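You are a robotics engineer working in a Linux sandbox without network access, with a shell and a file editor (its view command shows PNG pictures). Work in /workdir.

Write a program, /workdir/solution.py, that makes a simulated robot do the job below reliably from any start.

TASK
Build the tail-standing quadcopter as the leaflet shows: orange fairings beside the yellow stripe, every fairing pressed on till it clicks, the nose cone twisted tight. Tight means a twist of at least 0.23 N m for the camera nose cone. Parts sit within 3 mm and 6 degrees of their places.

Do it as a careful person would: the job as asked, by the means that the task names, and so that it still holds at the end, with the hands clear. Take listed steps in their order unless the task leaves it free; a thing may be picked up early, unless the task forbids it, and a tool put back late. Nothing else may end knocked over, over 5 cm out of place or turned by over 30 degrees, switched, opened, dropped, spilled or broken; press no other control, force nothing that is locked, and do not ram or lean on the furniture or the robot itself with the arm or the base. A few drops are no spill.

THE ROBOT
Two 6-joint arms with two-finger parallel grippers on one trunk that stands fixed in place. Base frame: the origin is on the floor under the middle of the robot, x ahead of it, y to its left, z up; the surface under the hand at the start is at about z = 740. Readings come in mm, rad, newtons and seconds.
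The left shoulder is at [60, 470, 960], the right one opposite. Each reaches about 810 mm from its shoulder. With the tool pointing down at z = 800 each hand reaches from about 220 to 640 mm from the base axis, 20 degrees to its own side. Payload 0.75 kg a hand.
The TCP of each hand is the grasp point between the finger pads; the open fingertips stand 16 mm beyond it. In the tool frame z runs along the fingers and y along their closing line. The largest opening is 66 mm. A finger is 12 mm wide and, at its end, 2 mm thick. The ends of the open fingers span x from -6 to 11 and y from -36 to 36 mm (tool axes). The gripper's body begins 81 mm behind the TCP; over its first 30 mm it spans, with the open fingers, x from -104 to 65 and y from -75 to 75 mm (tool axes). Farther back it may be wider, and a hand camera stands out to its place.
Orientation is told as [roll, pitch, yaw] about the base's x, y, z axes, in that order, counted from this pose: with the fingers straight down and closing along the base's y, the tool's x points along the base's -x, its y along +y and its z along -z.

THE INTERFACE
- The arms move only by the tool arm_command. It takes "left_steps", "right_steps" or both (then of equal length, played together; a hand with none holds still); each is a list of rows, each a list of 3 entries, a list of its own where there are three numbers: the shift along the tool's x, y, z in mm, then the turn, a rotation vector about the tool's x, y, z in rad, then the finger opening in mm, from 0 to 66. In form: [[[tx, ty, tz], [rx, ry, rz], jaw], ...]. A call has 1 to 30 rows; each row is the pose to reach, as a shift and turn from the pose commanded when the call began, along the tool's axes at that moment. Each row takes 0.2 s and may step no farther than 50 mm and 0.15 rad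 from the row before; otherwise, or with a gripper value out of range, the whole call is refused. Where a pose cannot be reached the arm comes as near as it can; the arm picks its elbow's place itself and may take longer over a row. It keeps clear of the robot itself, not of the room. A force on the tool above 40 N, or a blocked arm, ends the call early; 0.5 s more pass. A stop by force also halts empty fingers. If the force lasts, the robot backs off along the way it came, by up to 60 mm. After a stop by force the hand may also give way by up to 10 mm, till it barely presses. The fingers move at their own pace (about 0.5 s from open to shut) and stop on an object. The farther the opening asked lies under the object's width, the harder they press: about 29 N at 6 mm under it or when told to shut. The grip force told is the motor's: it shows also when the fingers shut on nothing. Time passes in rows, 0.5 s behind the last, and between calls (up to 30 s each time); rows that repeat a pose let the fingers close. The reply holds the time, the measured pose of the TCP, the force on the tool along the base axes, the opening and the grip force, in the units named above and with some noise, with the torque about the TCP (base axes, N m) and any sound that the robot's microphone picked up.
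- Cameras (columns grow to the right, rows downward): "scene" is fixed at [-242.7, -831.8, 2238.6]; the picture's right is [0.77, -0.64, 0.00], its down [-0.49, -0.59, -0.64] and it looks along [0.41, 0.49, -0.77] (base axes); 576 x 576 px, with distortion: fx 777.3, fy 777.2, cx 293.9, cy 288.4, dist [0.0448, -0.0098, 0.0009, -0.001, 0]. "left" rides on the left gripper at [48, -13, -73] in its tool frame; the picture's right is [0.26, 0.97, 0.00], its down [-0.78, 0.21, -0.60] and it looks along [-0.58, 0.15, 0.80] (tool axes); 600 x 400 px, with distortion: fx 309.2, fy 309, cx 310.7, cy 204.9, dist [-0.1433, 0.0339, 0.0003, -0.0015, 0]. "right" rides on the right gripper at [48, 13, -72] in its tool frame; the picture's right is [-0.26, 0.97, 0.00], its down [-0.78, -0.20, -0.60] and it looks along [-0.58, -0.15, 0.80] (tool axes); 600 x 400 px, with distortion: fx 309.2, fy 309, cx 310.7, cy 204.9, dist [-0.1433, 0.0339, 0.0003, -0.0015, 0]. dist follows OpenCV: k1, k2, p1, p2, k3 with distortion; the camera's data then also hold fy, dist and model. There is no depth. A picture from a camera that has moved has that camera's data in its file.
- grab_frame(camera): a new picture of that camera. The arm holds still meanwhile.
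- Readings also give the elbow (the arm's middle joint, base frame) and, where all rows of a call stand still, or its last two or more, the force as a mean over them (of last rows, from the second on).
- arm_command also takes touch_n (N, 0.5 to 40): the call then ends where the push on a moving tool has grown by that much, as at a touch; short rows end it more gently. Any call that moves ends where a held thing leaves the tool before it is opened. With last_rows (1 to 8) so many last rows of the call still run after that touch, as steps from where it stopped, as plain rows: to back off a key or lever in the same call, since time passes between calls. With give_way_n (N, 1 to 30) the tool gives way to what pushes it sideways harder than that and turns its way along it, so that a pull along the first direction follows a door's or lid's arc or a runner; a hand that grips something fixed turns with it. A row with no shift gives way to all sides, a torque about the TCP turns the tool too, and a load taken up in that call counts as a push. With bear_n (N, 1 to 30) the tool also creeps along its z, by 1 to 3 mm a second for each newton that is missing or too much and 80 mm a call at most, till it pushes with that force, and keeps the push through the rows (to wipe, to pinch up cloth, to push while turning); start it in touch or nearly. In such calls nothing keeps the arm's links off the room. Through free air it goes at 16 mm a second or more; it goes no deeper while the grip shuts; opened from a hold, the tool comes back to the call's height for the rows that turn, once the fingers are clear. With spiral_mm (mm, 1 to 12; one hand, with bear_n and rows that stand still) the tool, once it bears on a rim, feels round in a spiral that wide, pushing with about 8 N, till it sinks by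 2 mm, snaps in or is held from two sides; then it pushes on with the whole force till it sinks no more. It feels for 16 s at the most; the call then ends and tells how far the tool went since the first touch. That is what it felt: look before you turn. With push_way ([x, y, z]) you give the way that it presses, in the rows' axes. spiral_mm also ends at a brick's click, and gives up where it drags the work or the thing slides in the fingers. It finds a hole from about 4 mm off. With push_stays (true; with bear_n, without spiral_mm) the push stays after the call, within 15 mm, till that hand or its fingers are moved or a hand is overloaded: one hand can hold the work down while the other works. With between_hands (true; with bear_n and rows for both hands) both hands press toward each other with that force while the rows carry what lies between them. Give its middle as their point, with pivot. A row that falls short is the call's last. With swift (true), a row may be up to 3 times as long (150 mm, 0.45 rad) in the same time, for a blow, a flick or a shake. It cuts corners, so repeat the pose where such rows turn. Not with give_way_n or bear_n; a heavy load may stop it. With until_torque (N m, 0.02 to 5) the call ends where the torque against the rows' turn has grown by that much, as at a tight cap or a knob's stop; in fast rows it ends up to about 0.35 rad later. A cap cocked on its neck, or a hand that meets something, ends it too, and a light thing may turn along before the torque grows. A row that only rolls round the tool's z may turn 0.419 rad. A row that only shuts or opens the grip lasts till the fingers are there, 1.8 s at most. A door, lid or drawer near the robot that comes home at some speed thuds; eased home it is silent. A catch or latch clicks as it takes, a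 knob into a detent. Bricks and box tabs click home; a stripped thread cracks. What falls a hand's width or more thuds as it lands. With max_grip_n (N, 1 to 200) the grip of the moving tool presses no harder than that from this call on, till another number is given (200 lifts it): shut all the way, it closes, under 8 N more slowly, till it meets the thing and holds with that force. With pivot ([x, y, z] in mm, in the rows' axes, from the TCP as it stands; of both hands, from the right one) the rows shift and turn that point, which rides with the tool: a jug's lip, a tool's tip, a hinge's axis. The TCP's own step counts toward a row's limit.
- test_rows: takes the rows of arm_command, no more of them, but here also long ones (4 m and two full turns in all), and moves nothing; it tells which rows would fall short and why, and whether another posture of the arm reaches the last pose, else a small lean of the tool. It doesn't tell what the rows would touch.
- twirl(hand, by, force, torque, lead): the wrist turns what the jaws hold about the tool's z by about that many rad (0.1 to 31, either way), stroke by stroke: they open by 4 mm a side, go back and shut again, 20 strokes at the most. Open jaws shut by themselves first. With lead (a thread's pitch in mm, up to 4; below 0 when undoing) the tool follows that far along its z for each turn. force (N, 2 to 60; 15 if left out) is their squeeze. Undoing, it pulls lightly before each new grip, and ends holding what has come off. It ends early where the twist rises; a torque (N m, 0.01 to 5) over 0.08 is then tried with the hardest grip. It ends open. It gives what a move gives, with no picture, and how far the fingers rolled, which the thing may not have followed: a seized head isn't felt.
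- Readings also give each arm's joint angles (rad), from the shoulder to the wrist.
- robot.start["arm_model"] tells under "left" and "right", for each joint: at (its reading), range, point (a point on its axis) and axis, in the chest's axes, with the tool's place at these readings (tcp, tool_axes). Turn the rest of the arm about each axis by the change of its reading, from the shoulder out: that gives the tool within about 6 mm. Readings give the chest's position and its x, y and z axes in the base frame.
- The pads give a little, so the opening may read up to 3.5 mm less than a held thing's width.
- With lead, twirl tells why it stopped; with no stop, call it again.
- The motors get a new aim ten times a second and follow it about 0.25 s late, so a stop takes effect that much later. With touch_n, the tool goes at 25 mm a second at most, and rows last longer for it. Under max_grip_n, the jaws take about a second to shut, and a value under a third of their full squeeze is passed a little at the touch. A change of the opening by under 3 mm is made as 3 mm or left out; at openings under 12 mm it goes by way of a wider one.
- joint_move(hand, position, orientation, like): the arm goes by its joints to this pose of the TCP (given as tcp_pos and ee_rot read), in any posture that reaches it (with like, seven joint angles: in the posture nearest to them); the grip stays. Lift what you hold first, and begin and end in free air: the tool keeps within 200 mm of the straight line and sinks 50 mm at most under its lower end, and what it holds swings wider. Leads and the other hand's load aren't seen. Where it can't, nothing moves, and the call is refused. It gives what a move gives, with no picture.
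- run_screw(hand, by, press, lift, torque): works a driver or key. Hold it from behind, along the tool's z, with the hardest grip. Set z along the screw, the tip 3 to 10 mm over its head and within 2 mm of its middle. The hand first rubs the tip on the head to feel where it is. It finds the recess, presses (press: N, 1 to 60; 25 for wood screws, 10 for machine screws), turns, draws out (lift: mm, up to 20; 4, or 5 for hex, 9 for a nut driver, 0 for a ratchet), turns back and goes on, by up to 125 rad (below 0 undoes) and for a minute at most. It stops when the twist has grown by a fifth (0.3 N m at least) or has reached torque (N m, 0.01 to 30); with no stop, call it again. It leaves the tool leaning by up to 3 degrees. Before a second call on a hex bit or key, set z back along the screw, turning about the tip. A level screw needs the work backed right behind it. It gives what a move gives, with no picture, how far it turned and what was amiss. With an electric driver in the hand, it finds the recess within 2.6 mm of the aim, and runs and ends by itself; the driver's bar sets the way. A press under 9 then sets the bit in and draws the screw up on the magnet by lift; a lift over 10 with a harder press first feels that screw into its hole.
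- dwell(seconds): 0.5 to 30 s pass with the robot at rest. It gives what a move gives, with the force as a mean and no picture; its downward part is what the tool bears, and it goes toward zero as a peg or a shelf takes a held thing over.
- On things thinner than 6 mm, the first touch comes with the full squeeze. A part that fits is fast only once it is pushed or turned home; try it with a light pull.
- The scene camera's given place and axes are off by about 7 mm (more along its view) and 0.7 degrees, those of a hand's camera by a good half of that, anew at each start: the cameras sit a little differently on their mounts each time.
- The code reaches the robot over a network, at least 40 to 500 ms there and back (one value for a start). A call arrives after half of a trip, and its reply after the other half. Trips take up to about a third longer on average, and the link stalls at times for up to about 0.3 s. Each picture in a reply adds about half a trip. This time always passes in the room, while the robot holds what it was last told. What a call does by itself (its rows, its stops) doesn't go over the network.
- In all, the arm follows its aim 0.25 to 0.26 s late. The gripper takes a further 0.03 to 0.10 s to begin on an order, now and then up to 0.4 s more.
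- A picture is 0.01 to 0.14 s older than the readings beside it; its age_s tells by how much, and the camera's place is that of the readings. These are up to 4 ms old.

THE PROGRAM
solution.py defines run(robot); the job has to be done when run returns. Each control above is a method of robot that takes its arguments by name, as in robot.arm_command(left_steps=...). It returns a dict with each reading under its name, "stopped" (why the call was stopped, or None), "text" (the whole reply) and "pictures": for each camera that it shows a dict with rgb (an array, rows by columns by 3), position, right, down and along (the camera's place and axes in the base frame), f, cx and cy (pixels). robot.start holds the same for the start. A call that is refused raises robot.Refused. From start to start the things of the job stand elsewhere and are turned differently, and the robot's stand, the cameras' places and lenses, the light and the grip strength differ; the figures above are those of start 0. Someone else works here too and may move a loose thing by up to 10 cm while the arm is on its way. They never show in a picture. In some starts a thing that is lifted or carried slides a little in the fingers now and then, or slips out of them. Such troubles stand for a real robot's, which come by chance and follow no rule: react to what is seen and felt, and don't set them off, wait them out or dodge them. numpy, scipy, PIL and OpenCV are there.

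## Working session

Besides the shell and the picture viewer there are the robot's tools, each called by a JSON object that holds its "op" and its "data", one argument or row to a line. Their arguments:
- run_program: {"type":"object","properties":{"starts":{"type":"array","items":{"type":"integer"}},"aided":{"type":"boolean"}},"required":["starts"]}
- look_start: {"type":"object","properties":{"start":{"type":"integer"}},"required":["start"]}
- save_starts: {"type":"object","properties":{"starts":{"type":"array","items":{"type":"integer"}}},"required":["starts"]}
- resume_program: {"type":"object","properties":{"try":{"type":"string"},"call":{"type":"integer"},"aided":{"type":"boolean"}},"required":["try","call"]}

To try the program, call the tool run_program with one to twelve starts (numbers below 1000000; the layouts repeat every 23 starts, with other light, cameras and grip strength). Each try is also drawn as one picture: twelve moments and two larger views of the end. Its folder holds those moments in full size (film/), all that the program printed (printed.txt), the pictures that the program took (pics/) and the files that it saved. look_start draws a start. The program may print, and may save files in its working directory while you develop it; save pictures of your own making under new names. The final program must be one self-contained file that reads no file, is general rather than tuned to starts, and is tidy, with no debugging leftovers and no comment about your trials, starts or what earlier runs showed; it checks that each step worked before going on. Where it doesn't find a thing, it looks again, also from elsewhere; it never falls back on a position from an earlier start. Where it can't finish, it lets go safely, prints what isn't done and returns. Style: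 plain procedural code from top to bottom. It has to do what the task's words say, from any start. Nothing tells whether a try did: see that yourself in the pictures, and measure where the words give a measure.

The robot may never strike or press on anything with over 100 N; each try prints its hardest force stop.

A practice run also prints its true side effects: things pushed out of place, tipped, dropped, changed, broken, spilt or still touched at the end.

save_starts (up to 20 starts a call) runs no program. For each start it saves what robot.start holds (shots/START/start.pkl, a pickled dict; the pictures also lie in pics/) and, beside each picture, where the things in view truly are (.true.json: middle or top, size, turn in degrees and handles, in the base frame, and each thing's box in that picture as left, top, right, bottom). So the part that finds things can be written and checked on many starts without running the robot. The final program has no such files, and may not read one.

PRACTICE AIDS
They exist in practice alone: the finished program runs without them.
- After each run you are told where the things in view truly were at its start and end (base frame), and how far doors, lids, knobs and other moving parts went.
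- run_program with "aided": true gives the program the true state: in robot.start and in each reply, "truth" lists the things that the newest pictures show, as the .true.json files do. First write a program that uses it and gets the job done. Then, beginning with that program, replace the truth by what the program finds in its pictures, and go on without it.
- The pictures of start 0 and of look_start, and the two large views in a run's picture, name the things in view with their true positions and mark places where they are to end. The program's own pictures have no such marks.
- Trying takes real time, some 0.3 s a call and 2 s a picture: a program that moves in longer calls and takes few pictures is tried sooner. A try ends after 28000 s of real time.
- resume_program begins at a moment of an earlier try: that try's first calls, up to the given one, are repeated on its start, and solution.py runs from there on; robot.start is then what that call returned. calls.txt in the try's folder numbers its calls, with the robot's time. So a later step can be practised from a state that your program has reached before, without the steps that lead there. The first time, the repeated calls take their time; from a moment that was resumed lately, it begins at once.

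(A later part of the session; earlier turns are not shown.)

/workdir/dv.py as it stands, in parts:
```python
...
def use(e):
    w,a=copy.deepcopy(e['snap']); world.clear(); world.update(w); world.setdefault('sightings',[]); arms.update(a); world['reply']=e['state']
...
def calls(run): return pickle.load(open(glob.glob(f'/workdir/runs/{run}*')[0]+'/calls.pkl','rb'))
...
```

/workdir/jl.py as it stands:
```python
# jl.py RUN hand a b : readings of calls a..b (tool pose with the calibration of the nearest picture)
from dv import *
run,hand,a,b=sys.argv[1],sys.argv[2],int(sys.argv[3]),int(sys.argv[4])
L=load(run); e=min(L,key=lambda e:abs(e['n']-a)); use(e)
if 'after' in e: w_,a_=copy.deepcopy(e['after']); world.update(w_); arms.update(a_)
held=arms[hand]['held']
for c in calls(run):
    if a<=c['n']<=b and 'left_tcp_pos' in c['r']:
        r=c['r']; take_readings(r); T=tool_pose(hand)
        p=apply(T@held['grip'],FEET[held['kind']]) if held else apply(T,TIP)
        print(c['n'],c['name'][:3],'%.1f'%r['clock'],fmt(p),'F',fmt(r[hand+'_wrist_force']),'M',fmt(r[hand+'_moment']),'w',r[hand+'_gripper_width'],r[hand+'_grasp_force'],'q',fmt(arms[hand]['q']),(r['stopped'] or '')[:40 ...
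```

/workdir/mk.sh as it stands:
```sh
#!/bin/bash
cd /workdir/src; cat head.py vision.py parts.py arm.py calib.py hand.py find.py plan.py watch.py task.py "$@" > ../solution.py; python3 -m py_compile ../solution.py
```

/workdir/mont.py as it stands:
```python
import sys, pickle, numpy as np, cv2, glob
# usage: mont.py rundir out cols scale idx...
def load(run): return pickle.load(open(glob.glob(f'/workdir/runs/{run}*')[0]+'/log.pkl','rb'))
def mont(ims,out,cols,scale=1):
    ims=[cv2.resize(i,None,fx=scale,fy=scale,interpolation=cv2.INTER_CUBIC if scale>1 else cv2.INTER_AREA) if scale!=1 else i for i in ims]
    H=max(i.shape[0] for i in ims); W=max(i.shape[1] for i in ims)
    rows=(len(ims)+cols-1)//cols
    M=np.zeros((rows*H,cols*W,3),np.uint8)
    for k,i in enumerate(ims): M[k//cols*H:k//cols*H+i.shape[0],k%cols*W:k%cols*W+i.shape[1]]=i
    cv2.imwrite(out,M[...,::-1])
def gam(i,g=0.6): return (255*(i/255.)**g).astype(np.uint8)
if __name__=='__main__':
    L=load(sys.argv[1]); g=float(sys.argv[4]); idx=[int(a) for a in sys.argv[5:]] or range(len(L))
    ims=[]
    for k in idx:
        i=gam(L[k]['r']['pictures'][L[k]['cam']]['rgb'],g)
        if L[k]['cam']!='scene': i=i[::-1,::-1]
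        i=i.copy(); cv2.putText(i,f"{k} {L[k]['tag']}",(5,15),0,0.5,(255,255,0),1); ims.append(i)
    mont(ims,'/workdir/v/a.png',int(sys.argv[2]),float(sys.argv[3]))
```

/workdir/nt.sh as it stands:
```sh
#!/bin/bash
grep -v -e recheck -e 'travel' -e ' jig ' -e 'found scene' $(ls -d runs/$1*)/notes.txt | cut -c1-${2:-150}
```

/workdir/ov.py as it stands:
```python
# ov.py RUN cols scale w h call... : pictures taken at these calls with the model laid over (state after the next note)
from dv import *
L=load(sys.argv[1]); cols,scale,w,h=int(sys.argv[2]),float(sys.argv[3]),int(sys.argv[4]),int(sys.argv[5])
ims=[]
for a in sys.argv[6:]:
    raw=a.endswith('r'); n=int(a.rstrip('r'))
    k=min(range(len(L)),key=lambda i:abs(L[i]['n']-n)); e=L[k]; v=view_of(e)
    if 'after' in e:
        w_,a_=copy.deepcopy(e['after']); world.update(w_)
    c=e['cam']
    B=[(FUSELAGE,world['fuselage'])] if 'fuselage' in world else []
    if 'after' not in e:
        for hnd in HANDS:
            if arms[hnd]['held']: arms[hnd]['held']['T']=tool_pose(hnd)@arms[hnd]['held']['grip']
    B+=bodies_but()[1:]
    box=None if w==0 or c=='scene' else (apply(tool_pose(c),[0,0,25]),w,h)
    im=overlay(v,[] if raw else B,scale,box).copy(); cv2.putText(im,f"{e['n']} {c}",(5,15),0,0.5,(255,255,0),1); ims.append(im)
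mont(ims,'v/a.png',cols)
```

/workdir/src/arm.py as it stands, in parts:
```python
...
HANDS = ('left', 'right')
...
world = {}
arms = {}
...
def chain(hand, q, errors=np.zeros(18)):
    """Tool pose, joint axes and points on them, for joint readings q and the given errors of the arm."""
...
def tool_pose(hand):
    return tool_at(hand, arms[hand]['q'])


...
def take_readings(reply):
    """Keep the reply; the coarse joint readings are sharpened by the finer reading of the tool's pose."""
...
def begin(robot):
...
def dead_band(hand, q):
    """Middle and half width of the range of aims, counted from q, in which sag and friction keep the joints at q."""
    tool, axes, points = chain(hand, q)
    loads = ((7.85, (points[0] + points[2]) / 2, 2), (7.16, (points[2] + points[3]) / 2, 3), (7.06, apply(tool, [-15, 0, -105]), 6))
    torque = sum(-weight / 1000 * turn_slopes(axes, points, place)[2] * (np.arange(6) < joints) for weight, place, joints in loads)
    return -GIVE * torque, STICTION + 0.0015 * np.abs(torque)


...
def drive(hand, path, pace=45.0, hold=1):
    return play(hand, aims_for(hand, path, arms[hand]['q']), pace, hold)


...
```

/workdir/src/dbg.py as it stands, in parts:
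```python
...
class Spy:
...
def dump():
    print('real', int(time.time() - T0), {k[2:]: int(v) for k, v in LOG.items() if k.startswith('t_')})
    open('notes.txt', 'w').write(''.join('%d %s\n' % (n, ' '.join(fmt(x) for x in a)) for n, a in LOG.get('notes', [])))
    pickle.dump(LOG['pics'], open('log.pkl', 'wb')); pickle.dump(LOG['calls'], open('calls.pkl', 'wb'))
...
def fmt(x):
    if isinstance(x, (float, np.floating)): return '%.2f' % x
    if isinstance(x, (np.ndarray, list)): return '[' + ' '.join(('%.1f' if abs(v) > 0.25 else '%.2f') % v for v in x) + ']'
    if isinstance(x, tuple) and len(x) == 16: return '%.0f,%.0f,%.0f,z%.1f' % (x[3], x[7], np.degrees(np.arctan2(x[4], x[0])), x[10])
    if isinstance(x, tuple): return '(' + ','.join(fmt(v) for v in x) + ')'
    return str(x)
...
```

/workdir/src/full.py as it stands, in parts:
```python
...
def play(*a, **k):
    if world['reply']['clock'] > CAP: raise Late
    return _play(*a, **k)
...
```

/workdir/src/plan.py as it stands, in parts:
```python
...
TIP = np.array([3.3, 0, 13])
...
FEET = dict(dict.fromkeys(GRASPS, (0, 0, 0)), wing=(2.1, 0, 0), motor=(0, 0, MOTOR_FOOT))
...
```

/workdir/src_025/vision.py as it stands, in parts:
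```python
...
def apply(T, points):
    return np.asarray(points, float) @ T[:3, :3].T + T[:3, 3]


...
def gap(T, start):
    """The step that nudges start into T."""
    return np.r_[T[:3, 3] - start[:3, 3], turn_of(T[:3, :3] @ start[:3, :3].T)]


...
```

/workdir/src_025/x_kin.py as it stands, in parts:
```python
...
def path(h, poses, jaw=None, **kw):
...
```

```bash
cd /workdir && ./nt.sh 026_start58 | awk '($1>=616) || ($1>=268 && $1<=290)' | cut -c1-130;  ./nt.sh 026_start63 | awk '($1>=122 && $1<=167)' | cut -c1-200; python3 jl.py 026_start63 left 150 164
```

```text
268 CP 10 open 576.30
268 MOVE motor left (ring,0) 1.32 62.00 [381.2 -206.9 778.9]
271 seated motor (stand,0) [-0.12 0.6 0.4 -0.00] 0.69 1.00 0.34
271 replan motor [2.2 -0.18 -0.8 -0.00 0.00 0.01] inf
273 CP 10 open 592.20
273 MOVE motor left (ring,0) 1.87 51.00 [383.3 -207.1 778.1]
275 seated motor (stand,0) [-0.16 0.4 0.09 -0.00] 0.62 1.00 0.34
277 seated motor (stand,0) [0.4 -0.3 -0.01 0.00] 0.56 1.00 0.34
280 CP 10 open 604.10
280 MOVE motor left (ring,0) 2.42 56.00 [383.4 -206.9 777.8]
282 seated motor (stand,0) [-0.16 0.5 0.09 0.00] 0.63 1.00 0.34
284 seated motor (stand,0) [0.10 -0.05 0.25 -0.00] 0.62 1.00 0.34
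287 CP 10 open 615.30
287 MOVE motor left (ring,0) 3.87 51.00 [383.4 -206.8 778.1]
289 seated motor (stand,0) [0.14 0.15 -0.3 0.00] 0.62 1.00 0.34
616 CP 1 open 1255.60
616 MOVE cone right (table,570,-180,60,z1.0) 10.87 56.00 [755.0 -170.4 741.1]
623 CP 1 open 1271.30
623 MOVE cone right (table,570,-180,60,z1.0) 9.77 62.00 [754.3 -174.2 740.1]
630 CP 1 open 1285.90
630 MOVE cone right (table,570,-180,60,z1.0) 10.60 62.00 [754.9 -174.9 741.7]
632 replan cone [-0.09 1.0 -1.8 -0.01 0.01 3.0] inf
634 CP 1 open 1296.50
634 MOVE cone right (table,570,-300,90,z1.0) 11.60 62.00 [754.8 -173.9 739.9]
636 replan cone [-1.1 1.1 -0.3 0.00 -0.00 -3.0] inf
638 CP 1 open 1306.80
638 MOVE cone right (table,570,-180,60,z1.0) 13.54 62.00 [753.7 -172.8 739.6]
645 CP 1 open 1321.50
645 MOVE cone right (table,570,-180,60,z1.0) 14.40 56.00 [753.4 -171.1 741.3]
647 replan cone [1.2 -2.3 -2.3 -0.00 -0.00 -0.04] inf
649 CP 1 open 1332.60
649 MOVE cone right (table,570,-180,60,z1.0) 15.55 62.00 [754.6 -173.4 739.0]
656 CP 1 open 1347.70
656 MOVE cone right (table,570,-180,60,z1.0) 14.73 62.00 [753.4 -171.2 741.3]
663 CP 1 open 1363.90
122 CP 13 open 255.90
122 MOVE wing left (slot,3) 3.14 61.00 [569.0 480.2 740.0]
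128 hover 1 [0.7 -0.10 -1.1]
129 gripped wing left 11.50 33.30
133 held wing [-0.00 -0.5 -0.17 -0.02 -0.01 0.00] 0.68 182.14
133 fuselage [-0.4 0.12 -0.11] 0.51 29.00
140 hover 6 [-0.13 -0.7 0.12]
143 held wing [-0.12 0.03 -0.02 0.00 0.00 0.00] 0.75 187.17
143 fuselage [-0.13 -0.09 -0.11] 0.33 41.62
143 probe (slot,3) 0 [1.4 -1.3 64.7] [-5.2 10.8 5.1]
149 hover 4 [-0.3 0.3 -0.8]
153 held wing [0.04 0.06 0.03 0.00 0.00 0.00] 0.83 160.68
153 fuselage [0.00 0.22 -0.23] 0.23 19.08
153 probe (slot,3) 0 [-0.8 -0.3 55.1] [-1.6 4.3 2.4]
155 release (slot,3) [-0.5 -0.05 34.1]
157 !! stopped in row 4 (left hand): the force on the tool passed its limit at 60 N (the readings are from after the  
159 !! stopped in row 3 (left hand): the force on the tool passed its limit at 52 N (the readings are from after the  
162 !! stopped in row 4 (left hand): the held thing left the tool; the commanded pose is now the measured one 
166 seated wing (slot,3) [-0.3 -0.4 0.14 0.01] 0.72 0.94 0.92
166 fitted (slot,3) True True [-0.3 -0.4 0.14 0.00 -0.00 0.01]
167 CP 12 open 339.50
167 MOVE wing left (table,515,120,60,z1.0) 2.97 0.00 [480.6 141.3 739.4]
150 arm 313.3 [537.5 -110.2 869.3] F [-0.9 1.7 1.8] M [0.12 0.07 0.01] w 11.5 33.2 q [-0.9 1.1 0.6 0.3 0.4 -0.4] 
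151 arm 314.9 [537.8 -111.2 865.0] F [2.4 -4.9 3.4] M [0.14 0.13 0.05] w 11.5 32.6 q [-0.9 1.1 0.7 0.3 0.4 -0.4] 
152 arm 316.1 [537.7 -110.8 861.0] F [-1.6 4.3 2.4] M [0.15 0.04 0.05] w 11.5 33.1 q [-0.9 1.1 0.7 0.3 0.4 -0.4] 
154 arm 318.6 [538.1 -111.3 849.0] F [1.2 -1.1 4.3] M [0.19 0.12 0.07] w 11.5 33.8 q [-0.9 1.1 0.7 0.4 0.3 -0.5] 
155 arm 320.2 [538.0 -111.2 840.0] F [-2.7 5.0 4.3] M [0.18 0.09 0.05] w 11.5 32.6 q [-0.9 1.1 0.7 0.4 0.3 -0.5] 
156 arm 321.8 [537.7 -110.9 838.5] F [-7.0 11.1 3.0] M [-0.12 -0.07 -0.01] w 31.5 0.2 q [-0.9 1.1 0.7 0.4 0.3 -0.5] 
157 arm 323.1 [522.7 -92.3 846.1] F [0.7 1.6 -3.5] M [-0.03 -0.3 0.3] w 33.4 5.7 q [-0.9 1.0 0.8 0.3 0.3 -0.4] stopped in row 4 (left hand): the force 
158 joi 323.8 [523.7 -93.0 846.1] F [4.4 -5.4 -4.7] M [-0.04 -0.15 0.4] w 33.1 5.8 q [-0.9 1.0 0.8 0.3 0.3 -0.4] 
159 arm 324.8 [522.6 -91.6 846.5] F [4.5 -4.7 -5.1] M [-0.21 -0.15 0.01] w 33.4 6.1 q [-0.9 1.0 0.8 0.3 0.3 -0.4] stopped in row 3 (left hand): the force 
161 joi 325.8 [523.1 -92.0 846.5] F [6.1 -3.4 -4.9] M [-0.24 0.03 -0.09] w 33.4 6.5 q [-0.9 1.0 0.8 0.3 0.3 -0.4] 
162 arm 327.3 [526.5 -83.8 873.3] F [-10.3 14.5 0.9] M [0.13 0.08 0.03] w 31.5 0.0 q [-0.9 0.9 0.8 0.3 0.4 -0.3] stopped in row 4 (left hand): the held t
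163 joi 328.1 [524.2 -86.0 873.0] F [1.9 -0.8 -1.5] M [-0.16 -0.07 -0.08] w 31.5 0.0 q [-0.9 0.9 0.8 0.3 0.4 -0.4] 
164 arm 334.1 [234.0 528.9 1058.9] F [5.0 0.10 4.2] M [-0.03 -0.16 0.00] w 31.5 0.0 q [0.3 -0.7 2.1 -0.01 1.3 0.01] 
```

```bash
cd /workdir && cat > r2.py <<'EOF'
from dv import *
for d in sorted(glob.glob('runs/%s_start*'%sys.argv[1])):
    run=os.path.basename(d)
    for c in calls(run):
        t=c['r'].get('text','')
        if 'approached as far' in t:
            l=[x for x in t.split('\n') if 'approached' in x][0]
            h='left' if 'left' in l else 'right'
            print(run[4:],c['n'],l[:150], c['r'][h+'_joint angles'])
EOF
python3 r2.py 026; python3 jl.py 026_start58 right 616 623
```

```text
616 dwe 1255.6 [491.9 -35.7 976.0] F [8.3 7.8 -1.2] M [0.07 -0.02 0.02] w 45.9 0.0 q [0.8 0.6 1.1 -0.04 1.0 -0.00] 
617 arm 1262.6 [678.4 -200.4 834.7] F [2.7 0.7 3.0] M [-0.07 0.13 0.05] w 66.0 0.1 q [0.4 0.8 1.2 -0.16 0.5 0.20] 
619 arm 1265.3 [723.5 -182.8 802.4] F [-14.8 -9.0 3.3] M [-0.14 0.12 0.03] w 66.0 0.0 q [0.4 1.0 0.9 -0.3 0.4 0.4] 
621 arm 1267.5 [755.1 -171.4 787.3] F [-18.4 -9.0 5.6] M [-0.03 0.12 -0.05] w 66.0 0.1 q [0.4 1.2 0.7 -0.3 0.3 0.3] 
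622 arm 1270.1 [681.7 -198.5 839.1] F [15.2 6.8 -5.2] M [0.07 -0.11 -0.06] w 66.0 0.0 q [0.4 0.8 1.1 -0.17 0.5 0.22] 
623 dwe 1271.3 [681.5 -198.4 839.2] F [14.6 6.9 -4.4] M [0.09 -0.09 -0.05] w 66.0 0.1 q [0.4 0.8 1.1 -0.17 0.5 0.22] 
```

```bash
cd /workdir && python3 -c "
import pickle,glob
s=pickle.load(open(sorted(glob.glob('shots/*/start.pkl'))[0],'rb'))
print(s['arm_model']['right']['range'])
"; ./nt.sh 026_start64 | awk '($1>=553)' | cut -c1-130 | grep -v -e hover -e twist;  python3 ov.py 026_start64 4 1.2 260 260 555 557 562 581 584 586 620 623
```

```text
[[-3.05433, 3.05433], [-1.81514, 1.22173], [0.0, 0.0], [0.03491, 3.10669], [-3.05433, 3.05433], [-1.8326, 2.19911], [-3.05433, 3.05433]]
553 CP 1 open 1343.30
553 MOVE cone right (nose,0) 2.29 51.00 [758.3 -236.5 739.7]
562 gripped cone right 54.00 33.30
566 held cone [-0.11 0.01 0.5 0.00 0.01 0.00] 0.68 120.94
566 fuselage [0.8 -0.8 0.03] 0.27 35.43
577 held cone [-0.5 -0.21 -0.14 -0.01 0.02 -0.00] 0.74 130.62
577 fuselage [-0.18 -0.6 0.20] 0.19 15.07
577 probe (nose,0) 0 [1.6 -0.8 3.7] [14.9 10.9 2.1]
578 release (nose,0) [0.7 1.8 3.5]
581 seated cone (nose,0) [1.7 -0.09 3.6 -0.03] 0.54 0.98 0.80
581 fitted (nose,0) True False [1.7 -0.04 3.5 -0.00 0.00 1.8]
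582 CP 1 open 1410.80
582 MOVE cone right (nose,0) 0.95 56.00 [523.6 -4.0 874.8]
584 seated cone (nose,0) [0.9 -0.4 2.7 1.8] 0.71 0.95 0.84
586 seated cone (nose,0) [0.15 0.4 1.2 1.8] 0.61 0.98 0.81
591 gripped cone right 54.70 33.10
595 held cone [0.01 -0.07 2.1 -0.00 -0.00 0.00] 0.88 121.97
595 fuselage [0.6 -0.4 0.5] 0.60 136.73
602 held cone [-0.00 0.10 -0.00 0.00 -0.00 0.00] 0.85 117.89
602 fuselage [0.7 -0.6 0.8] 0.44 42.46
602 probe (nose,0) 0 [0.3 -1.1 5.2] [1.3 1.5 5.6]
609 held cone [0.01 0.06 -0.00 0.00 -0.00 0.00] 0.84 116.62
609 fuselage [-0.06 -1.1 -0.21] 0.78 84.17
609 probe (nose,0) 0 [0.8 -2.5 6.2] [-0.8 2.7 5.5]
616 held cone [0.02 0.17 -0.01 0.01 -0.00 0.00] 0.88 122.87
616 fuselage [0.13 -1.0 -0.4] 0.88 58.95
616 probe (nose,0) 0 [0.3 0.6 2.9] [-2.9 -3.5 4.9]
617 release (nose,0) [0.3 0.4 3.1]
620 seated cone (nose,0) [-0.06 0.8 3.1 -0.02] 0.76 0.94 0.82
620 fitted (nose,0) True False [-0.14 0.8 3.1 -0.00 0.00 -1.6]
621 CP 1 open 1493.00
621 MOVE cone right (nose,0) 0.70 40.00 [521.7 -3.0 874.1]
623 seated cone (nose,0) [0.13 0.6 3.4 -1.6] 0.72 0.94 0.79
625 seated cone (nose,0) [-0.03 0.6 3.1 -1.6] 0.76 0.96 0.79
629 gripped cone right 54.90 33.20
632 held cone [0.9 -0.02 -0.14 0.00 -0.03 -0.01] 0.69 126.99
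632 fuselage [-0.4 0.21 0.10] 0.55 94.18
637 held cone [-1.4 -0.16 0.02 -0.00 0.05 -0.00] 0.70 126.06
637 fuselage [-0.07 0.3 0.04] 0.61 64.70
637 probe (nose,0) 0 [-1.4 -1.0 7.2] [1.8 1.1 4.8]
649 held cone [-0.7 0.02 -0.02 -0.00 0.02 -0.00] 0.78 140.72
649 fuselage [0.7 1.3 0.15] 0.27 18.40
649 probe (nose,0) 0 [1.6 -1.2 3.5] [9.6 6.1 5.7]
650 release (nose,0) [1.3 2.0 3.2]
653 seated cone (nose,0) [0.5 0.5 3.2 0.01] 0.75 0.93 0.79
653 fitted (nose,0) True True [0.5 0.5 3.1 -0.00 -0.00 0.01]
654 CP 0 open 1565.60
657 seated cone (nose,0) [-0.5 0.3 3.4 0.04] 0.64 0.96 0.84
659 seated cone (nose,0) [-0.5 0.3 3.5 0.13] 0.78 0.96 0.85
681 seated cone (nose,0) [-0.05 0.23 0.9 -0.9] 0.70 0.95 0.81
681 stroke left 0.17 36.12 131.96
683 seated cone (nose,0) [-0.16 0.16 1.4 -1.0] 0.63 0.95 0.80
685 seated cone (nose,0) [-0.20 0.3 1.5 -1.1] 0.64 0.97 0.80
705 seated cone (nose,0) [0.13 -0.5 -0.20 -1.8] 0.51 0.93 0.77
705 stroke left 0.78 -10.77 130.84
```

View /workdir/v/a.png

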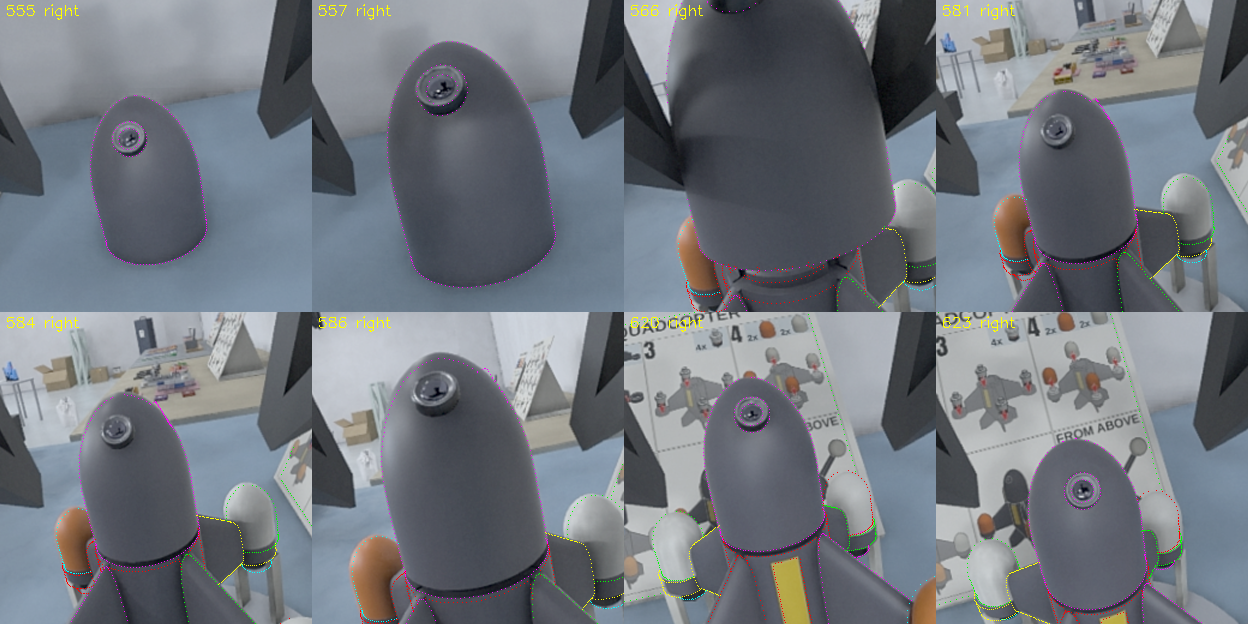

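```bash
cd /workdir && ./nt.sh 026_start56 | awk '($1>=319 && $1<=382)|| ($1>=398 && $1<=436)' | cut -c1-110 | grep -v "stand"; python3 jl.py 026_start56 right 366 381 | cut -c1-90
```

```text
319 CP 9 open 687.90
319 MOVE motor right (ring,3) 1.50 40.00 [408.1 -268.7 778.5]
329 hover 4 [0.3 0.6 -0.15]
330 gripped motor right 12.30 32.60
333 held motor [0.17 -0.00 -0.02 -0.01 -0.00 -0.00] 0.62 101.67
333 seated wing (slot,3) [-0.05 -0.07 -0.6 -0.00] 0.61 0.92 0.77
342 hover 8 [1.7 1.3 0.5]
344 held motor [0.05 0.10 -0.15 0.01 0.01 0.00] 0.52 86.04
344 seated wing (slot,3) [0.5 -0.08 -0.21 -0.04] 0.55 0.93 0.70
344 probe (ring,3) 0 [0.21 6.1 24.1] [-13.3 -6.3 5.6]
354 hover 8 [1.0 2.3 -0.6]
356 held motor [-0.07 -0.01 0.02 -0.00 0.01 -0.00] 0.56 93.93
356 seated wing (slot,3) [0.9 0.8 -0.19 -0.06] 0.52 0.95 0.71
356 probe (ring,3) 0 [-0.5 3.6 23.7] [10.8 5.2 7.4]
366 hover 8 [-1.0 0.8 -1.0]
368 held motor [-0.04 0.12 0.12 0.01 -0.01 0.00] 0.61 81.83
368 seated wing (slot,3) [0.4 0.8 -0.09 -0.06] 0.60 1.00 0.60
368 probe (ring,3) 0 [0.11 0.6 17.7] [-2.3 -2.3 4.9]
368 ring off -3.03
369 ring off -3.44
370 ring off -2.61
371 ring off 0.08
372 held up [2.2 4.8 12.2] 8.08
373 ring off 1.11
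374 ring off 1.09
375 held up [2.7 5.8 11.5] 8.21
376 ring off 2.13
377 ring off 1.98
378 ring off 1.96
379 ring off 1.08
380 held up [2.0 4.7 11.4] 8.70
382 set aside (ring,2) 0.61
398 CP 8 open 842.10
398 MOVE motor right (ring,3) 1.32 46.00 [461.3 -61.6 818.5]
400 seated motor (ring,2) [-0.6 -0.20 -0.04 2.4] 0.76 0.98 0.35
402 seated motor (ring,2) [-1.0 -0.08 0.17 2.4] 0.78 0.93 0.35
404 hover 1 [-0.5 -0.17 0.14]
405 gripped motor right 12.30 33.30
408 held motor [-0.00 -0.04 -0.16 -0.01 -0.00 0.00] 0.63 107.52
408 seated wing (slot,3) [0.20 0.3 0.8 -0.05] 0.63 0.93 0.72
417 hover 8 [-0.3 0.18 0.7]
419 held motor [0.13 0.05 -0.07 0.00 -0.00 -0.00] 0.62 86.59
419 seated wing (slot,3) [-0.17 0.5 0.4 -0.07] 0.54 1.00 0.56
419 probe (ring,3) 0 [0.3 0.07 17.7] [-0.4 0.5 3.5]
419 ring off -4.92
420 ring off -4.65
421 ring off -3.25
422 ring off -1.35
424 held up [2.9 5.7 11.7] 8.83
425 ring off 1.01
426 held up [3.3 6.3 11.0] 8.47
427 ring off 1.36
428 ring off 1.43
429 ring off 1.36
430 ring off 0.89
431 held up [2.9 5.6 10.1] 8.58
433 set aside (ring,3) 0.58
435 held motor [-2.5 -0.5 0.5 -0.03 0.14 -0.00] 0.61 106.31
435 seated wing (slot,3) [-0.12 0.7 -0.5 -0.06] 0.60 1.00 0.62
366 arm 788.2 [585.1 -64.8 819.3] F [-7.3 -4.5 2.7] M [-0.02 0.13 0.01] w 12.3 33.0 q [0.5
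367 arm 789.9 [586.7 -65.3 813.5] F [-2.3 -2.3 4.9] M [-0.16 0.21 -0.02] w 12.3 32.6 q [0.
369 arm 791.6 [586.3 -65.5 809.3] F [-17.6 -10.3 1.5] M [0.06 -0.07 -0.05] w 12.3 33.1 q [
370 arm 792.9 [586.9 -64.9 808.9] F [-22.0 -13.8 2.5] M [-0.02 -0.02 -0.04] w 12.3 32.8 q 
371 arm 794.2 [588.0 -62.2 808.9] F [-22.9 -14.9 3.5] M [0.01 0.06 -0.02] w 12.3 32.6 q [0
372 arm 796.1 [588.3 -60.8 808.0] F [-15.7 -10.4 8.7] M [-0.3 0.5 0.13] w 12.3 32.5 q [0.5
373 arm 798.0 [588.1 -60.9 808.0] F [-21.4 -13.2 3.5] M [0.12 -0.01 -0.04] w 12.3 33.2 q [
374 arm 799.1 [588.1 -60.9 808.1] F [-6.2 -4.0 3.3] M [0.00 0.25 0.05] w 12.3 32.8 q [0.5 
375 arm 801.0 [588.9 -59.8 807.3] F [3.6 0.6 8.2] M [-0.16 0.7 0.13] w 12.3 33.1 q [0.5 1.
376 arm 802.9 [588.8 -60.1 807.2] F [-1.0 -1.8 3.7] M [0.12 0.11 0.01] w 12.3 33.2 q [0.5 
377 arm 804.1 [588.7 -60.2 807.2] F [12.7 6.4 3.5] M [-0.01 0.3 0.13] w 12.3 32.9 q [0.5 1
378 arm 805.2 [588.7 -60.2 807.3] F [14.8 7.7 2.2] M [0.01 0.3 0.05] w 12.3 33.4 q [0.5 1.
379 arm 806.3 [588.1 -60.9 807.5] F [13.3 8.8 0.6] M [0.14 0.08 -0.05] w 12.3 33.0 q [0.5 
380 arm 808.2 [588.2 -60.9 807.2] F [5.1 3.2 6.2] M [-0.04 0.3 0.04] w 12.3 32.9 q [0.5 1.
381 arm 810.1 [587.8 -61.1 807.1] F [7.3 5.0 -0.5] M [0.3 -0.08 0.06] w 12.3 32.6 q [0.5 1
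```

```bash
cd /workdir && ./nt.sh 026_start46 | awk '($1>=498 && $1<=600)' | cut -c1-100 | grep -v "held or"; ./nt.sh 026_start50 | awk '($1>=376 && $1<=476)' | cut -c1-100 | grep -v "held wh"
```

```text
498 CP 4 open 1040.50
498 MOVE orange right (cap,1) 2.30 56.00 [548.5 -272.5 739.8]
504 hover 1 [0.6 -0.4 -0.14]
505 gripped orange right 33.10 32.90
509 seated motor (ring,1) [1.0 0.9 0.4 -0.8] 0.62 0.96 0.34
514 hover 4 [-0.4 0.3 -0.11]
516 probe (cap,1) 0 [1.1 -0.15 5.8] [-6.8 -15.0 4.6]
523 hover 5 [-0.3 -0.5 -0.3]
526 probe (cap,1) 0 [1.0 -1.0 4.8] [-7.3 -15.5 6.7]
535 hover 7 [0.4 -0.4 0.6]
537 probe (cap,1) 0 [1.4 -1.1 6.1] [-6.1 -15.2 5.8]
543 hover 4 [-0.11 0.11 -0.13]
545 probe (cap,1) 0 [1.8 -0.5 6.1] [-0.8 -4.0 5.1]
548 hover 1 [0.12 0.3 -0.18]
550 probe (cap,1) 0 [1.0 -0.7 6.1] [-5.9 -13.4 5.8]
558 hover 6 [0.4 0.4 -0.4]
560 probe (cap,1) 0 [1.7 -1.3 6.0] [-7.0 -16.0 5.6]
566 hover 4 [0.3 -0.4 -0.3]
568 probe (cap,1) 0 [0.3 -0.3 5.9] [-0.9 -2.3 3.6]
575 hover 5 [-0.3 -0.16 0.22]
577 probe (cap,1) 1 [1.9 -0.6 6.0] [-2.8 -6.1 4.2]
587 hover 8 [0.5 -0.9 0.5]
589 probe (cap,1) 1 [1.4 -0.8 5.6] [-2.0 -5.7 5.0]
596 hover 5 [-0.01 0.3 0.6]
598 probe (cap,1) 1 [1.4 -0.11 6.2] [-5.4 -13.4 4.8]
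600 set aside (table,350,180,0,z1.0) 1.09
376 CP 6 open 771.00
376 MOVE white left (cap,0) 2.51 46.00 [293.8 -0.22 740.5]
387 hover 4 [-0.06 0.05 -0.4]
388 gripped white left 33.30 29.60
391 seated motor (ring,0) [0.7 -1.0 0.11 -2.0] 0.68 0.91 0.33
395 hover 3 [-0.12 0.24 0.3]
397 probe (cap,0) 0 [1.1 1.3 5.9] [10.0 -3.8 4.9]
401 hover 2 [0.4 -0.4 -0.7]
403 probe (cap,0) 0 [1.5 1.1 5.9] [3.7 -1.2 6.0]
413 hover 8 [-0.08 0.5 1.1]
416 probe (cap,0) 0 [0.9 -0.3 3.6] [-3.6 2.1 3.0]
426 hover 8 [0.8 1.6 -0.6]
428 probe (cap,0) 0 [-0.5 2.1 5.8] [1.3 0.10 4.3]
438 hover 8 [0.12 -0.3 -1.0]
441 probe (cap,0) 0 [1.3 0.4 4.6] [-19.6 10.3 7.2]
451 hover 8 [-1.4 1.2 -2.2]
454 probe (cap,0) 0 [-0.00 0.8 4.5] [3.9 -1.8 4.8]
464 hover 8 [-1.4 1.4 -1.4]
467 probe (cap,0) 1 [-1.0 -0.9 1.0] [-5.3 1.6 4.3]
470 press 12  [-7.1 4.4 15.4]
471 !!  heard: snap
471 press 18 : snap [-12.8 7.5 20.2]
472 release (cap,0) [-0.06 -0.8 -0.4]
475 seated white (cap,0) [-0.6 -0.6 -0.03 1.8] 1.00 1.00 0.78
475 fitted (cap,0) True True [-0.6 -0.6 -0.03 0.00 0.00 1.8]
476 CP 5 open 956.90
476 MOVE white right (cap,3) 0.70 51.00 [691.8 -350.9 740.3]
```

```bash
cd /workdir && cat > r3.py <<'EOF'
import glob,os,re,sys,collections
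import numpy as np
S=collections.defaultdict(list)
for d in sorted(glob.glob('runs/%s_start*'%sys.argv[1])):
    cur=None
    for l in open(d+'/notes.txt'):
        p=l.split()
        if p[1]=='MOVE': cur=dict(k=0,h=0,n=int(p[0]),hand=p[3],lean=p[6]); seat=p[4]
        if p[1]=='hover' and cur: cur['h']+=int(p[2])
        if p[1]=='probe': cur['k']+=1
        if p[1]=='CP' and cur and cur['k']:
            S[(seat if seat[1:4] in('cap','rin','slo') else seat.split(',')[0])].append('%d'%cur['k']); cur=None
for k in sorted(S): print(k,' '.join(S[k]))
EOF
python3 r3.py 026; ./nt.sh 026_start60 | awk '($1>=582 && $1<=651)' | cut -c1-100 | grep -v "held b"
```

```text
(bay 1 1 1 1 1 5 1 1 2
(cap,0) 2 2 7 1 1 3 5 1 1
(cap,1) 10 1 1 1 1 3 1 1 1 1 1
(cap,2) 1 1 1 1 1 1 1 1 1
(cap,3) 1 1 1 1 1 1 1 1 2
(nose 1 2 1 1 1 1 1 3 2
(ring,0) 1 1 4 1 1 1 1 1 1 1 1
(ring,1) 1 1 2 3 1 6 1 1 1 1 1 1 1 1
(ring,2) 2 1 1 1 1 1 1 2 1 1 1 1
(ring,3) 1 1 2 4 11 8 1 1 4 5 2 4 1 3 1 1
(slot,0) 1 1 1 1 2 1 2 3 1 1
(slot,1) 1 1 2 1 1 1 1 1 2 1
(slot,2) 1 1 1 1 1 2 1 1 1 1
(slot,3) 4 1 4 2 1 2 1 3 2 2
(stand 1 1 1 1 1
582 CP 2 open 1192.60
582 MOVE battery right (bay,0) 0.33 40.00 [708.8 -184.4 740.0]
586 found right cone [673.2 -281.6 739.9] [-0.00 -0.00 1.0] 0.92 0.63
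590 hover 3 [-0.6 0.04 -0.9]
591 gripped battery right 27.00 32.80
594 fuselage [0.08 -0.18 0.14] 0.72 82.89
598 hover 3 [-0.23 0.11 -0.3]
600 fuselage [0.6 -0.13 0.3] 0.63 98.14
600 probe (bay,0) 0 [0.9 -0.24 54.5] [1.5 2.0 6.2]
610 hover 8 [-0.21 -0.7 -0.3]
612 fuselage [0.9 -0.3 0.4] 0.65 95.44
612 probe (bay,0) 0 [1.3 -0.20 54.8] [0.5 1.8 6.2]
620 hover 6 [-0.15 -0.18 0.5]
623 fuselage [1.8 0.3 0.6] 0.65 95.86
623 probe (bay,0) 0 [1.0 0.07 54.4] [3.9 5.4 9.1]
633 hover 8 [0.17 -0.7 -0.4]
635 fuselage [0.10 -0.02 0.18] 0.69 81.76
635 probe (bay,0) 0 [3.5 -0.8 55.7] [3.3 2.5 5.5]
642 hover 5 [0.6 -0.3 0.7]
644 fuselage [0.01 -0.8 0.17] 0.64 109.89
644 probe (bay,0) 0 [0.6 -0.05 51.6] [0.6 2.5 4.1]
647 release (bay,0) [1.1 1.6 14.5]
650 seated battery (bay,0) [-0.4 0.07 -0.7 -0.02] 0.72 0.80 0.18
650 fitted (bay,0) True True [-0.4 0.07 -0.7 0.00 -0.00 -0.02]
651 CP 1 open 1322.00
651 MOVE cone right (nose,0) 0.23 33.00 [673.2 -281.6 739.9]
```

```bash
cd /workdir && cat > jq.py <<'EOF'
# jq.py RUN hand a b : joint readings and aims (mrad, relative to the first) of calls a..b
from dv import *
run,hand,a,b=sys.argv[1],sys.argv[2],int(sys.argv[3]),int(sys.argv[4])
L=load(run); e=min(L,key=lambda e:abs(e['n']-a)); use(e)
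if 'after' in e: w_,a_=copy.deepcopy(e['after']); world.update(w_); arms.update(a_)
held=arms[hand]['held']; C=calls(run); q0=None
f=lambda v:' '.join('%4.0f'%x for x in v)
for i,c in enumerate(C):
    if a<=c['n']<=b and 'left_tcp_pos' in c['r']:
        r=c['r']; take_readings(r); T=tool_pose(hand); q=arms[hand]['q']; aim=C[i+1]['aim'][hand]
        if q0 is None: q0=q.copy(); print(fmt(q0), 'band',f(dead_band(hand,q)[0]*1000),'|',f(dead_band(hand,q)[1]*1000))
        p=apply(T@held['grip'],FEET[held['kind']]) if held else apply(T,TIP)
        print(c['n'],'%.1f'%r['clock'],fmt(p),'q',f((q-q0)*1000),'| aim',f((aim-q0)*1000),'| aim-q',f((aim-q)*1000))
EOF
python3 jq.py 026_start56 right 335 367; python3 jq.py 026_start56 right 270 284
```

```text
[0.5 1.0 0.8 0.6 1.0 -1.2] band   -0  -26  -10    4   -2    0 |    4   16    8    3    2    4
335 725.2 [588.3 -63.7 818.4] q    0    0    0    0    0    0 | aim   -4  -10   -7    7    0   -4 | aim-q   -4  -10   -7    7    0   -4
336 727.5 [587.9 -64.3 818.5] q    0   -5    8   -2   -4   -1 | aim   -5  -11   -7    7    1   -4 | aim-q   -5   -7  -15    9    4   -3
337 729.8 [587.5 -62.3 821.8] q    4   -9    7   -2   -4    1 | aim   -4  -12   -9    7   -0   -4 | aim-q   -8   -3  -16    9    4   -5
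338 732.0 [586.9 -65.6 814.5] q   -1    0   11    1   -2   -6 | aim   -6  -10   -9    7   -2   -4 | aim-q   -4  -10  -20    6   -0    1
339 734.4 [589.8 -60.3 820.0] q    3    2   -5    4  -10   -2 | aim   -5  -11  -12    8   -5   -5 | aim-q   -8  -13   -8    3    5   -3
340 736.7 [588.7 -65.5 818.7] q   -3   -6   10    2   -4   -6 | aim   -7  -14   -9    7    0   -4 | aim-q   -5   -8  -19    5    5    2
341 739.0 [587.0 -65.3 820.3] q    0  -10   11   -5    1   -1 | aim   -6  -14  -10    7   -1   -4 | aim-q   -6   -4  -21   13   -2   -3
342 741.3 [590.3 -62.4 820.5] q   -1   -3    3    9  -11   -9 | aim   -5  -11  -13    8   -6   -5 | aim-q   -4   -9  -17   -1    5    4
343 743.2 [592.2 -61.6 820.2] q   -2   -1    5   17  -21  -17 | aim   -5   -2   -4   15  -20  -18 | aim-q   -3   -1   -9   -2    0   -1
345 745.8 [593.8 -61.7 825.2] q   -2  -12   10   13  -26  -17 | aim   -2  -45  -16   16  -16   -9 | aim-q   -1  -34  -26    3   11    8
346 746.9 [585.5 -65.2 827.2] q    5  -59   89    3  -56    5 | aim    7  -97   72   -0  -53   17 | aim-q    2  -37  -17   -3    3   13
347 749.2 [584.4 -64.7 820.2] q    7  -54  101   10  -70   -2 | aim   -0  -55   83   13  -69   -6 | aim-q   -7   -2  -19    4    1   -3
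348 751.5 [585.7 -67.6 815.9] q    3  -47  100    5  -71   -2 | aim   -2  -54   80   13  -73   -6 | aim-q   -5   -7  -21    8   -2   -5
349 753.8 [589.4 -64.0 823.2] q    6  -51   89    7  -78   -6 | aim   -1  -54   76   14  -77   -7 | aim-q   -7   -4  -13    7    1   -0
350 756.0 [587.5 -66.8 819.1] q    2  -47   92    7  -69   -3 | aim   -2  -54   79   13  -74   -6 | aim-q   -4   -7  -12    7   -5   -4
351 758.3 [588.2 -65.1 822.3] q    4  -52   94   10  -75   -9 | aim   -1  -55   78   14  -74   -6 | aim-q   -5   -2  -16    4    1    3
352 760.6 [588.1 -67.0 819.5] q    3  -55  109   12  -85  -16 | aim   -1  -53   79   14  -74   -6 | aim-q   -3    2  -29    2   11   10
353 763.0 [588.5 -64.8 819.9] q    4  -46   90   12  -75  -12 | aim    1  -54   79   14  -74   -6 | aim-q   -3   -8  -11    2    0    5
354 765.2 [588.6 -63.3 819.9] q    5  -36   71    9  -64    0 | aim    0  -56   80   14  -72   -6 | aim-q   -5  -19    9    5   -7   -6
355 767.0 [589.1 -62.8 819.6] q    4  -40   83   21  -77   -4 | aim    0  -46   88   21  -85  -19 | aim-q   -3   -6    5    0   -9  -15
357 768.7 [587.4 -63.6 821.4] q    4  -44   83   17  -67   -3 | aim    4  -84   62   19  -71    4 | aim-q   -0  -40  -22    2   -5    7
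358 769.8 [585.6 -66.8 827.7] q    6  -80  127    5  -88   13 | aim    9 -117  116    9  -90   21 | aim-q    3  -37  -12    4   -1    8
359 772.1 [585.6 -66.0 819.3] q    6  -70  142   23 -109   -9 | aim    2  -75  125   23 -106   -3 | aim-q   -4   -5  -16    0    3    7
360 774.4 [586.0 -66.0 818.0] q    7  -63  129   12 -103    4 | aim    2  -75  124   23 -108   -3 | aim-q   -5  -12   -5   12   -5   -7
361 776.7 [587.6 -63.5 819.9] q    8  -61  121   18 -106    4 | aim    2  -77  123   24 -108   -3 | aim-q   -6  -16    1    6   -1   -7
362 779.0 [586.6 -66.7 821.3] q    5  -75  143   20 -111   -7 | aim   -0  -80  126   23 -103   -2 | aim-q   -5   -5  -18    3    8    4
363 781.3 [585.5 -66.3 822.3] q    5  -77  144   22 -107   -9 | aim    1  -78  125   23 -106   -3 | aim-q   -4   -1  -19    1    2    7
364 783.6 [586.1 -66.4 818.3] q    7  -73  149   20 -119   -8 | aim    1  -74  123   24 -110   -3 | aim-q   -5   -1  -26    4   10    5
365 785.9 [585.5 -67.0 817.2] q    6  -73  152   23 -118  -12 | aim    2  -75  121   24 -110   -3 | aim-q   -4   -3  -31    1    8    9
366 788.2 [585.7 -64.8 819.3] q   10  -70  138   14 -112    1 | aim    3  -77  119   25 -112   -3 | aim-q   -7   -7  -19   10    1   -4
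367 789.9 [587.3 -65.3 813.6] q    6  -58  138   25 -121  -14 | aim    2  -67  126   32 -125  -16 | aim-q   -4   -9  -12    8   -4   -2
[0.6 0.5 1.8 0.18 0.8 -1.4] band   -0  -18   -8    1   -0    0 |    4   12    7    2    2    4
271 590.2 [426.3 -217.9 796.7] q    0    0    0    0    0    0 | aim    3   -3  -11    5    4   -6 | aim-q    3   -3  -11    5    4   -6
272 592.5 [425.6 -218.1 791.6] q    3   11    1   -5   -7    2 | aim   -4    7   -2    8   -8  -11 | aim-q   -7   -4   -3   13   -1  -12
273 594.2 [425.3 -218.1 791.2] q    1   12    1   -1   -7   -2 | aim   -4    7   -2    8   -8  -11 | aim-q   -5   -5   -3    8   -1   -9
274 596.8 [423.5 -218.9 827.7] q    3  -63  -18  -22   88   27 | aim    2  -94  -39  -22   92   35 | aim-q   -1  -30  -21   -1    4    9
275 600.1 [455.1 -69.4 913.7] q  271  135 -672 -247  390 1302 | aim  267  116 -679 -243  382 1304 | aim-q   -4  -19   -8    4   -8    2
277 602.9 [460.0 -63.1 863.4] q  268  222 -658 -233  305 1298 | aim  263  215 -683 -235  304 1296 | aim-q   -5   -7  -25   -2   -1   -1
278 605.2 [460.7 -64.2 854.7] q  268  227 -636 -240  274 1299 | aim  263  225 -654 -235  280 1296 | aim-q   -5   -2  -18    5    6   -4
279 607.5 [460.9 -63.2 854.5] q  269  230 -642 -240  276 1302 | aim  263  225 -655 -235  279 1296 | aim-q   -7   -5  -13    5    2   -7
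280 609.8 [461.1 -63.1 855.6] q  269  227 -640 -239  274 1300 | aim  262  224 -656 -235  278 1296 | aim-q   -7   -3  -16    4    4   -4
281 612.1 [462.7 -63.0 857.2] q  268  228 -647 -242  277 1309 | aim  261  225 -657 -236  278 1295 | aim-q   -7   -3  -10    7    1  -13
282 614.4 [462.9 -65.4 855.2] q  263  229 -642 -238  277 1295 | aim  261  226 -655 -236  278 1296 | aim-q   -2   -3  -14    3    1    0
283 616.7 [461.8 -61.6 855.1] q  268  236 -654 -236  282 1301 | aim  264  226 -656 -235  277 1296 | aim-q   -5   -9   -2    1   -5   -5
284 618.9 [461.5 -62.9 854.3] q  268  232 -645 -239  276 1299 | aim  262  225 -655 -235  279 1296 | aim-q   -6   -7  -10    4    3   -4
```

```bash
cd /workdir && cat > r4.py <<'EOF'
import glob,os,re,sys
for d in sorted(glob.glob('runs/%s_start*'%sys.argv[1])):
    out=None; yaw=None
    for l in open(d+'/notes.txt'):
        p=l.replace('[',' ').replace(']',' ').split()
        if p[1]=='MOVE': hand=p[3][0]+p[6][:2]
        if p[1]=='seated' and p[2]=='wing': yaw=p[7]
        if p[1:3]==['ring','off']:
            if out is None: out='%s %s %s yaw %s:'%(d[14:],p[0],hand,yaw); first=abs(float(p[3]))
            out+=' '+p[3][:4]
        if out and p[1:3]==['held','up']: out+=' UP%s'%p[5]
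        if out and (p[1]=='release' or p[1]=='set'):
            if first>2 or 'UP' in out: print(out,p[1],p[2])
            out=None
EOF
python3 r4.py 026
```

```text
46 378 r40 yaw -0.02: 1.04 UP9.5 0.13 release (ring,1)
49 382 l62 yaw 0.06: 4.25 2.13 -0.3 UP13.0 -1.2 -1.0 UP12.5 -1.2 -1.0 UP12.2 set aside
49 401 l62 yaw 0.06: 4.48 2.98 -0.4 UP14.6 -2.7 -1.5 -0.1 UP14.2 0.20 UP13.9 set aside
49 535 l56 yaw 0.05: 3.39 1.64 1.11 -0.5 release (ring,0)
49 594 r12 yaw 0.02: 2.16 2.44 0.59 UP11.0 0.94 UP4.3 0.91 UP4.0 set aside
50 294 r40 yaw 0.03: 2.23 -0.0 UP5.5 -0.7 release (ring,3)
56 368 r40 yaw -0.06: -3.0 -3.4 -2.6 0.08 UP12.2 1.11 1.09 UP11.5 2.13 1.98 1.96 1.08 UP11.4 set aside
56 419 r46 yaw -0.07: -4.9 -4.6 -3.2 -1.3 UP11.7 1.01 UP11.0 1.36 1.43 1.36 0.89 UP10.1 set aside
56 466 r46 yaw -0.06: -3.4 -3.9 -3.0 -1.9 UP10.4 0.56 UP10.0 1.45 1.50 1.51 1.32 UP10.3 set aside
56 494 r46 yaw -0.07: -3.8 -0.9 release (ring,3)
56 564 r40 yaw 0.04: 4.47 4.03 2.90 2.11 UP10.1 -0.6 UP10.0 -0.8 UP9.9 set aside
56 615 r46 yaw 0.03: 6.48 4.48 1.38 0.35 release (ring,1)
60 305 r40 yaw -0.05: -3.2 -3.5 -2.2 -0.6 UP10.9 0.84 UP10.8 1.03 UP10.7 set aside
62 322 r46 yaw 0.00: -2.0 -2.4 -0.1 UP10.8 1.75 1.60 -2.2 -2.2 release (ring,3)
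63 333 r12 yaw 0.01: 2.22 2.74 1.12 -0.2 UP10.9 -1.1 -1.8 0.68 release (ring,1)
64 303 r40 yaw 0.01: 0.10 UP10.0 0.20 release (ring,3)
64 356 r12 yaw -0.00: 2.19 2.31 1.92 0.88 release (ring,2)
```

```bash
cd /workdir && cat > r5.py <<'EOF'
from dv import *
rows=[]
for d in sorted(glob.glob('runs/026_start*')):
    run=os.path.basename(d); C=calls(run); use(load(run)[-1]); prev={}
    for i,c in enumerate(C[:-1]):
        if 'left_tcp_pos' not in c['r']: continue
        take_readings(c['r'])
        for h in HANDS:
            q=arms[h]['q'].copy(); aim=C[i+1]['aim'][h]
            if h in prev:
                q0,aim0,t0=prev[h]
                rows.append((c['name'],h,q-q0,aim-aim0,aim-q,c['r']['clock']-t0,gap(chain(h,q)[0],chain(h,q0)[0]),q,abs(c['r'][h+'_gripper_width']-w0[h]),gap(chain(h,aim)[0],chain(h,aim0)[0])))
            prev[h]=(q,aim,c['r']['clock'])
        w0={h:c['r'][h+'_gripper_width'] for h in HANDS}
pickle.dump(rows,open('r5.pkl','wb'))
def st(name,R):
    if R: print(name,len(R),'dq',fmt(np.std([r[2] for r in R],0)*1000),'dT',fmt(np.std([r[6] for r in R],0)*[1,1,1,1e3,1e3,1e3]))
st('dwell',[r for r in rows if r[0]=='dwell'])
st('same aim, idle',[r for r in rows if r[0]=='arm_command' and abs(r[3]).max()==0 and r[8]<3])
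st('same aim, jaw',[r for r in rows if r[0]=='arm_command' and abs(r[3]).max()==0 and r[8]>3])
H=[r for r in rows if r[0]=='arm_command' and 0<abs(r[3]).max()<0.006 and 2<r[5]<2.8]
for lo,hi in((0.5,0.7),(0.7,0.85),(0.85,1.1),(1.1,1.5),(1.5,2.5)): st('hover %s'%lo,[r for r in H if lo<r[7][2]<=hi])
EOF
python3 r5.py
```

```text
dwell 508 dq [0.3 0.5 0.9 0.6 0.7 0.6] dT [0.20 0.18 0.3 0.8 0.8 0.5]
same aim, idle 6172 dq [0.3 0.3 0.4 0.3 0.3 0.4] dT [0.07 0.06 0.12 0.3 0.3 0.3]
same aim, jaw 467 dq [1.0 3.2 3.3 5.9 4.6 5.9] dT [0.7 0.8 2.2 4.4 4.0 3.0]
hover 0.5 165 dq [2.1 7.3 12.8 6.0 7.8 7.0] dT [1.4 1.6 3.2 6.7 6.2 3.8]
hover 0.7 660 dq [2.0 5.6 10.9 5.1 6.4 6.2] dT [1.5 1.4 2.7 5.3 5.9 3.7]
hover 0.85 320 dq [2.1 5.0 9.0 5.1 6.6 5.5] dT [1.4 1.4 2.4 5.3 5.4 3.4]
hover 1.1 159 dq [2.7 4.0 6.6 5.1 5.7 5.8] dT [1.6 1.4 1.7 3.8 4.6 4.1]
hover 1.5 122 dq [2.8 3.9 4.2 6.4 3.5 6.6] dT [1.2 1.4 1.4 3.6 3.8 3.5]
```

```bash
cd /workdir && cat > src/e30.py <<'EOF'

@guarded
def run(robot):
    begin(Spy(robot)); R = world['robot']; h = 'right'
    q = np.array([0.1, 0.85, 0.9, 0.5, 1.0, -1.0])
    drive(h, [arms[h]['q'] - [0, 0.15, 0, 0, 0, 0], q * [-1, 0.6, 1, 1, 1, 1]]); q = arms[h]['q'].copy()
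    def test(name, n, count=14, **kw):
        Q = []
        play(h, [q + dead_band(h, q)[0]], hold=1)
        for k in range(count):
            take_readings(R.arm_command(right_steps=[[[0, 0, 0], [0, 0, 0], 66]] * n, **kw)); Q.append(arms[h]['q'].copy())
        d = np.diff(Q, axis=0)
        print(name, n, 'dq', fmt(d.std(0) * 1000), 'sd', fmt(np.std(Q, 0) * 1000), 't', world['reply']['clock'])
    for n in (1, 2, 4, 12, 28): test('plain', n)
    test('touch', 2, touch_n=20)
    test('give', 2, give_way_n=25)
    test('swift', 2, swift=True)
    test('torque', 2, until_torque=4)
EOF
./mk.sh dbg.py e30.py
```

```text
(no output)
```

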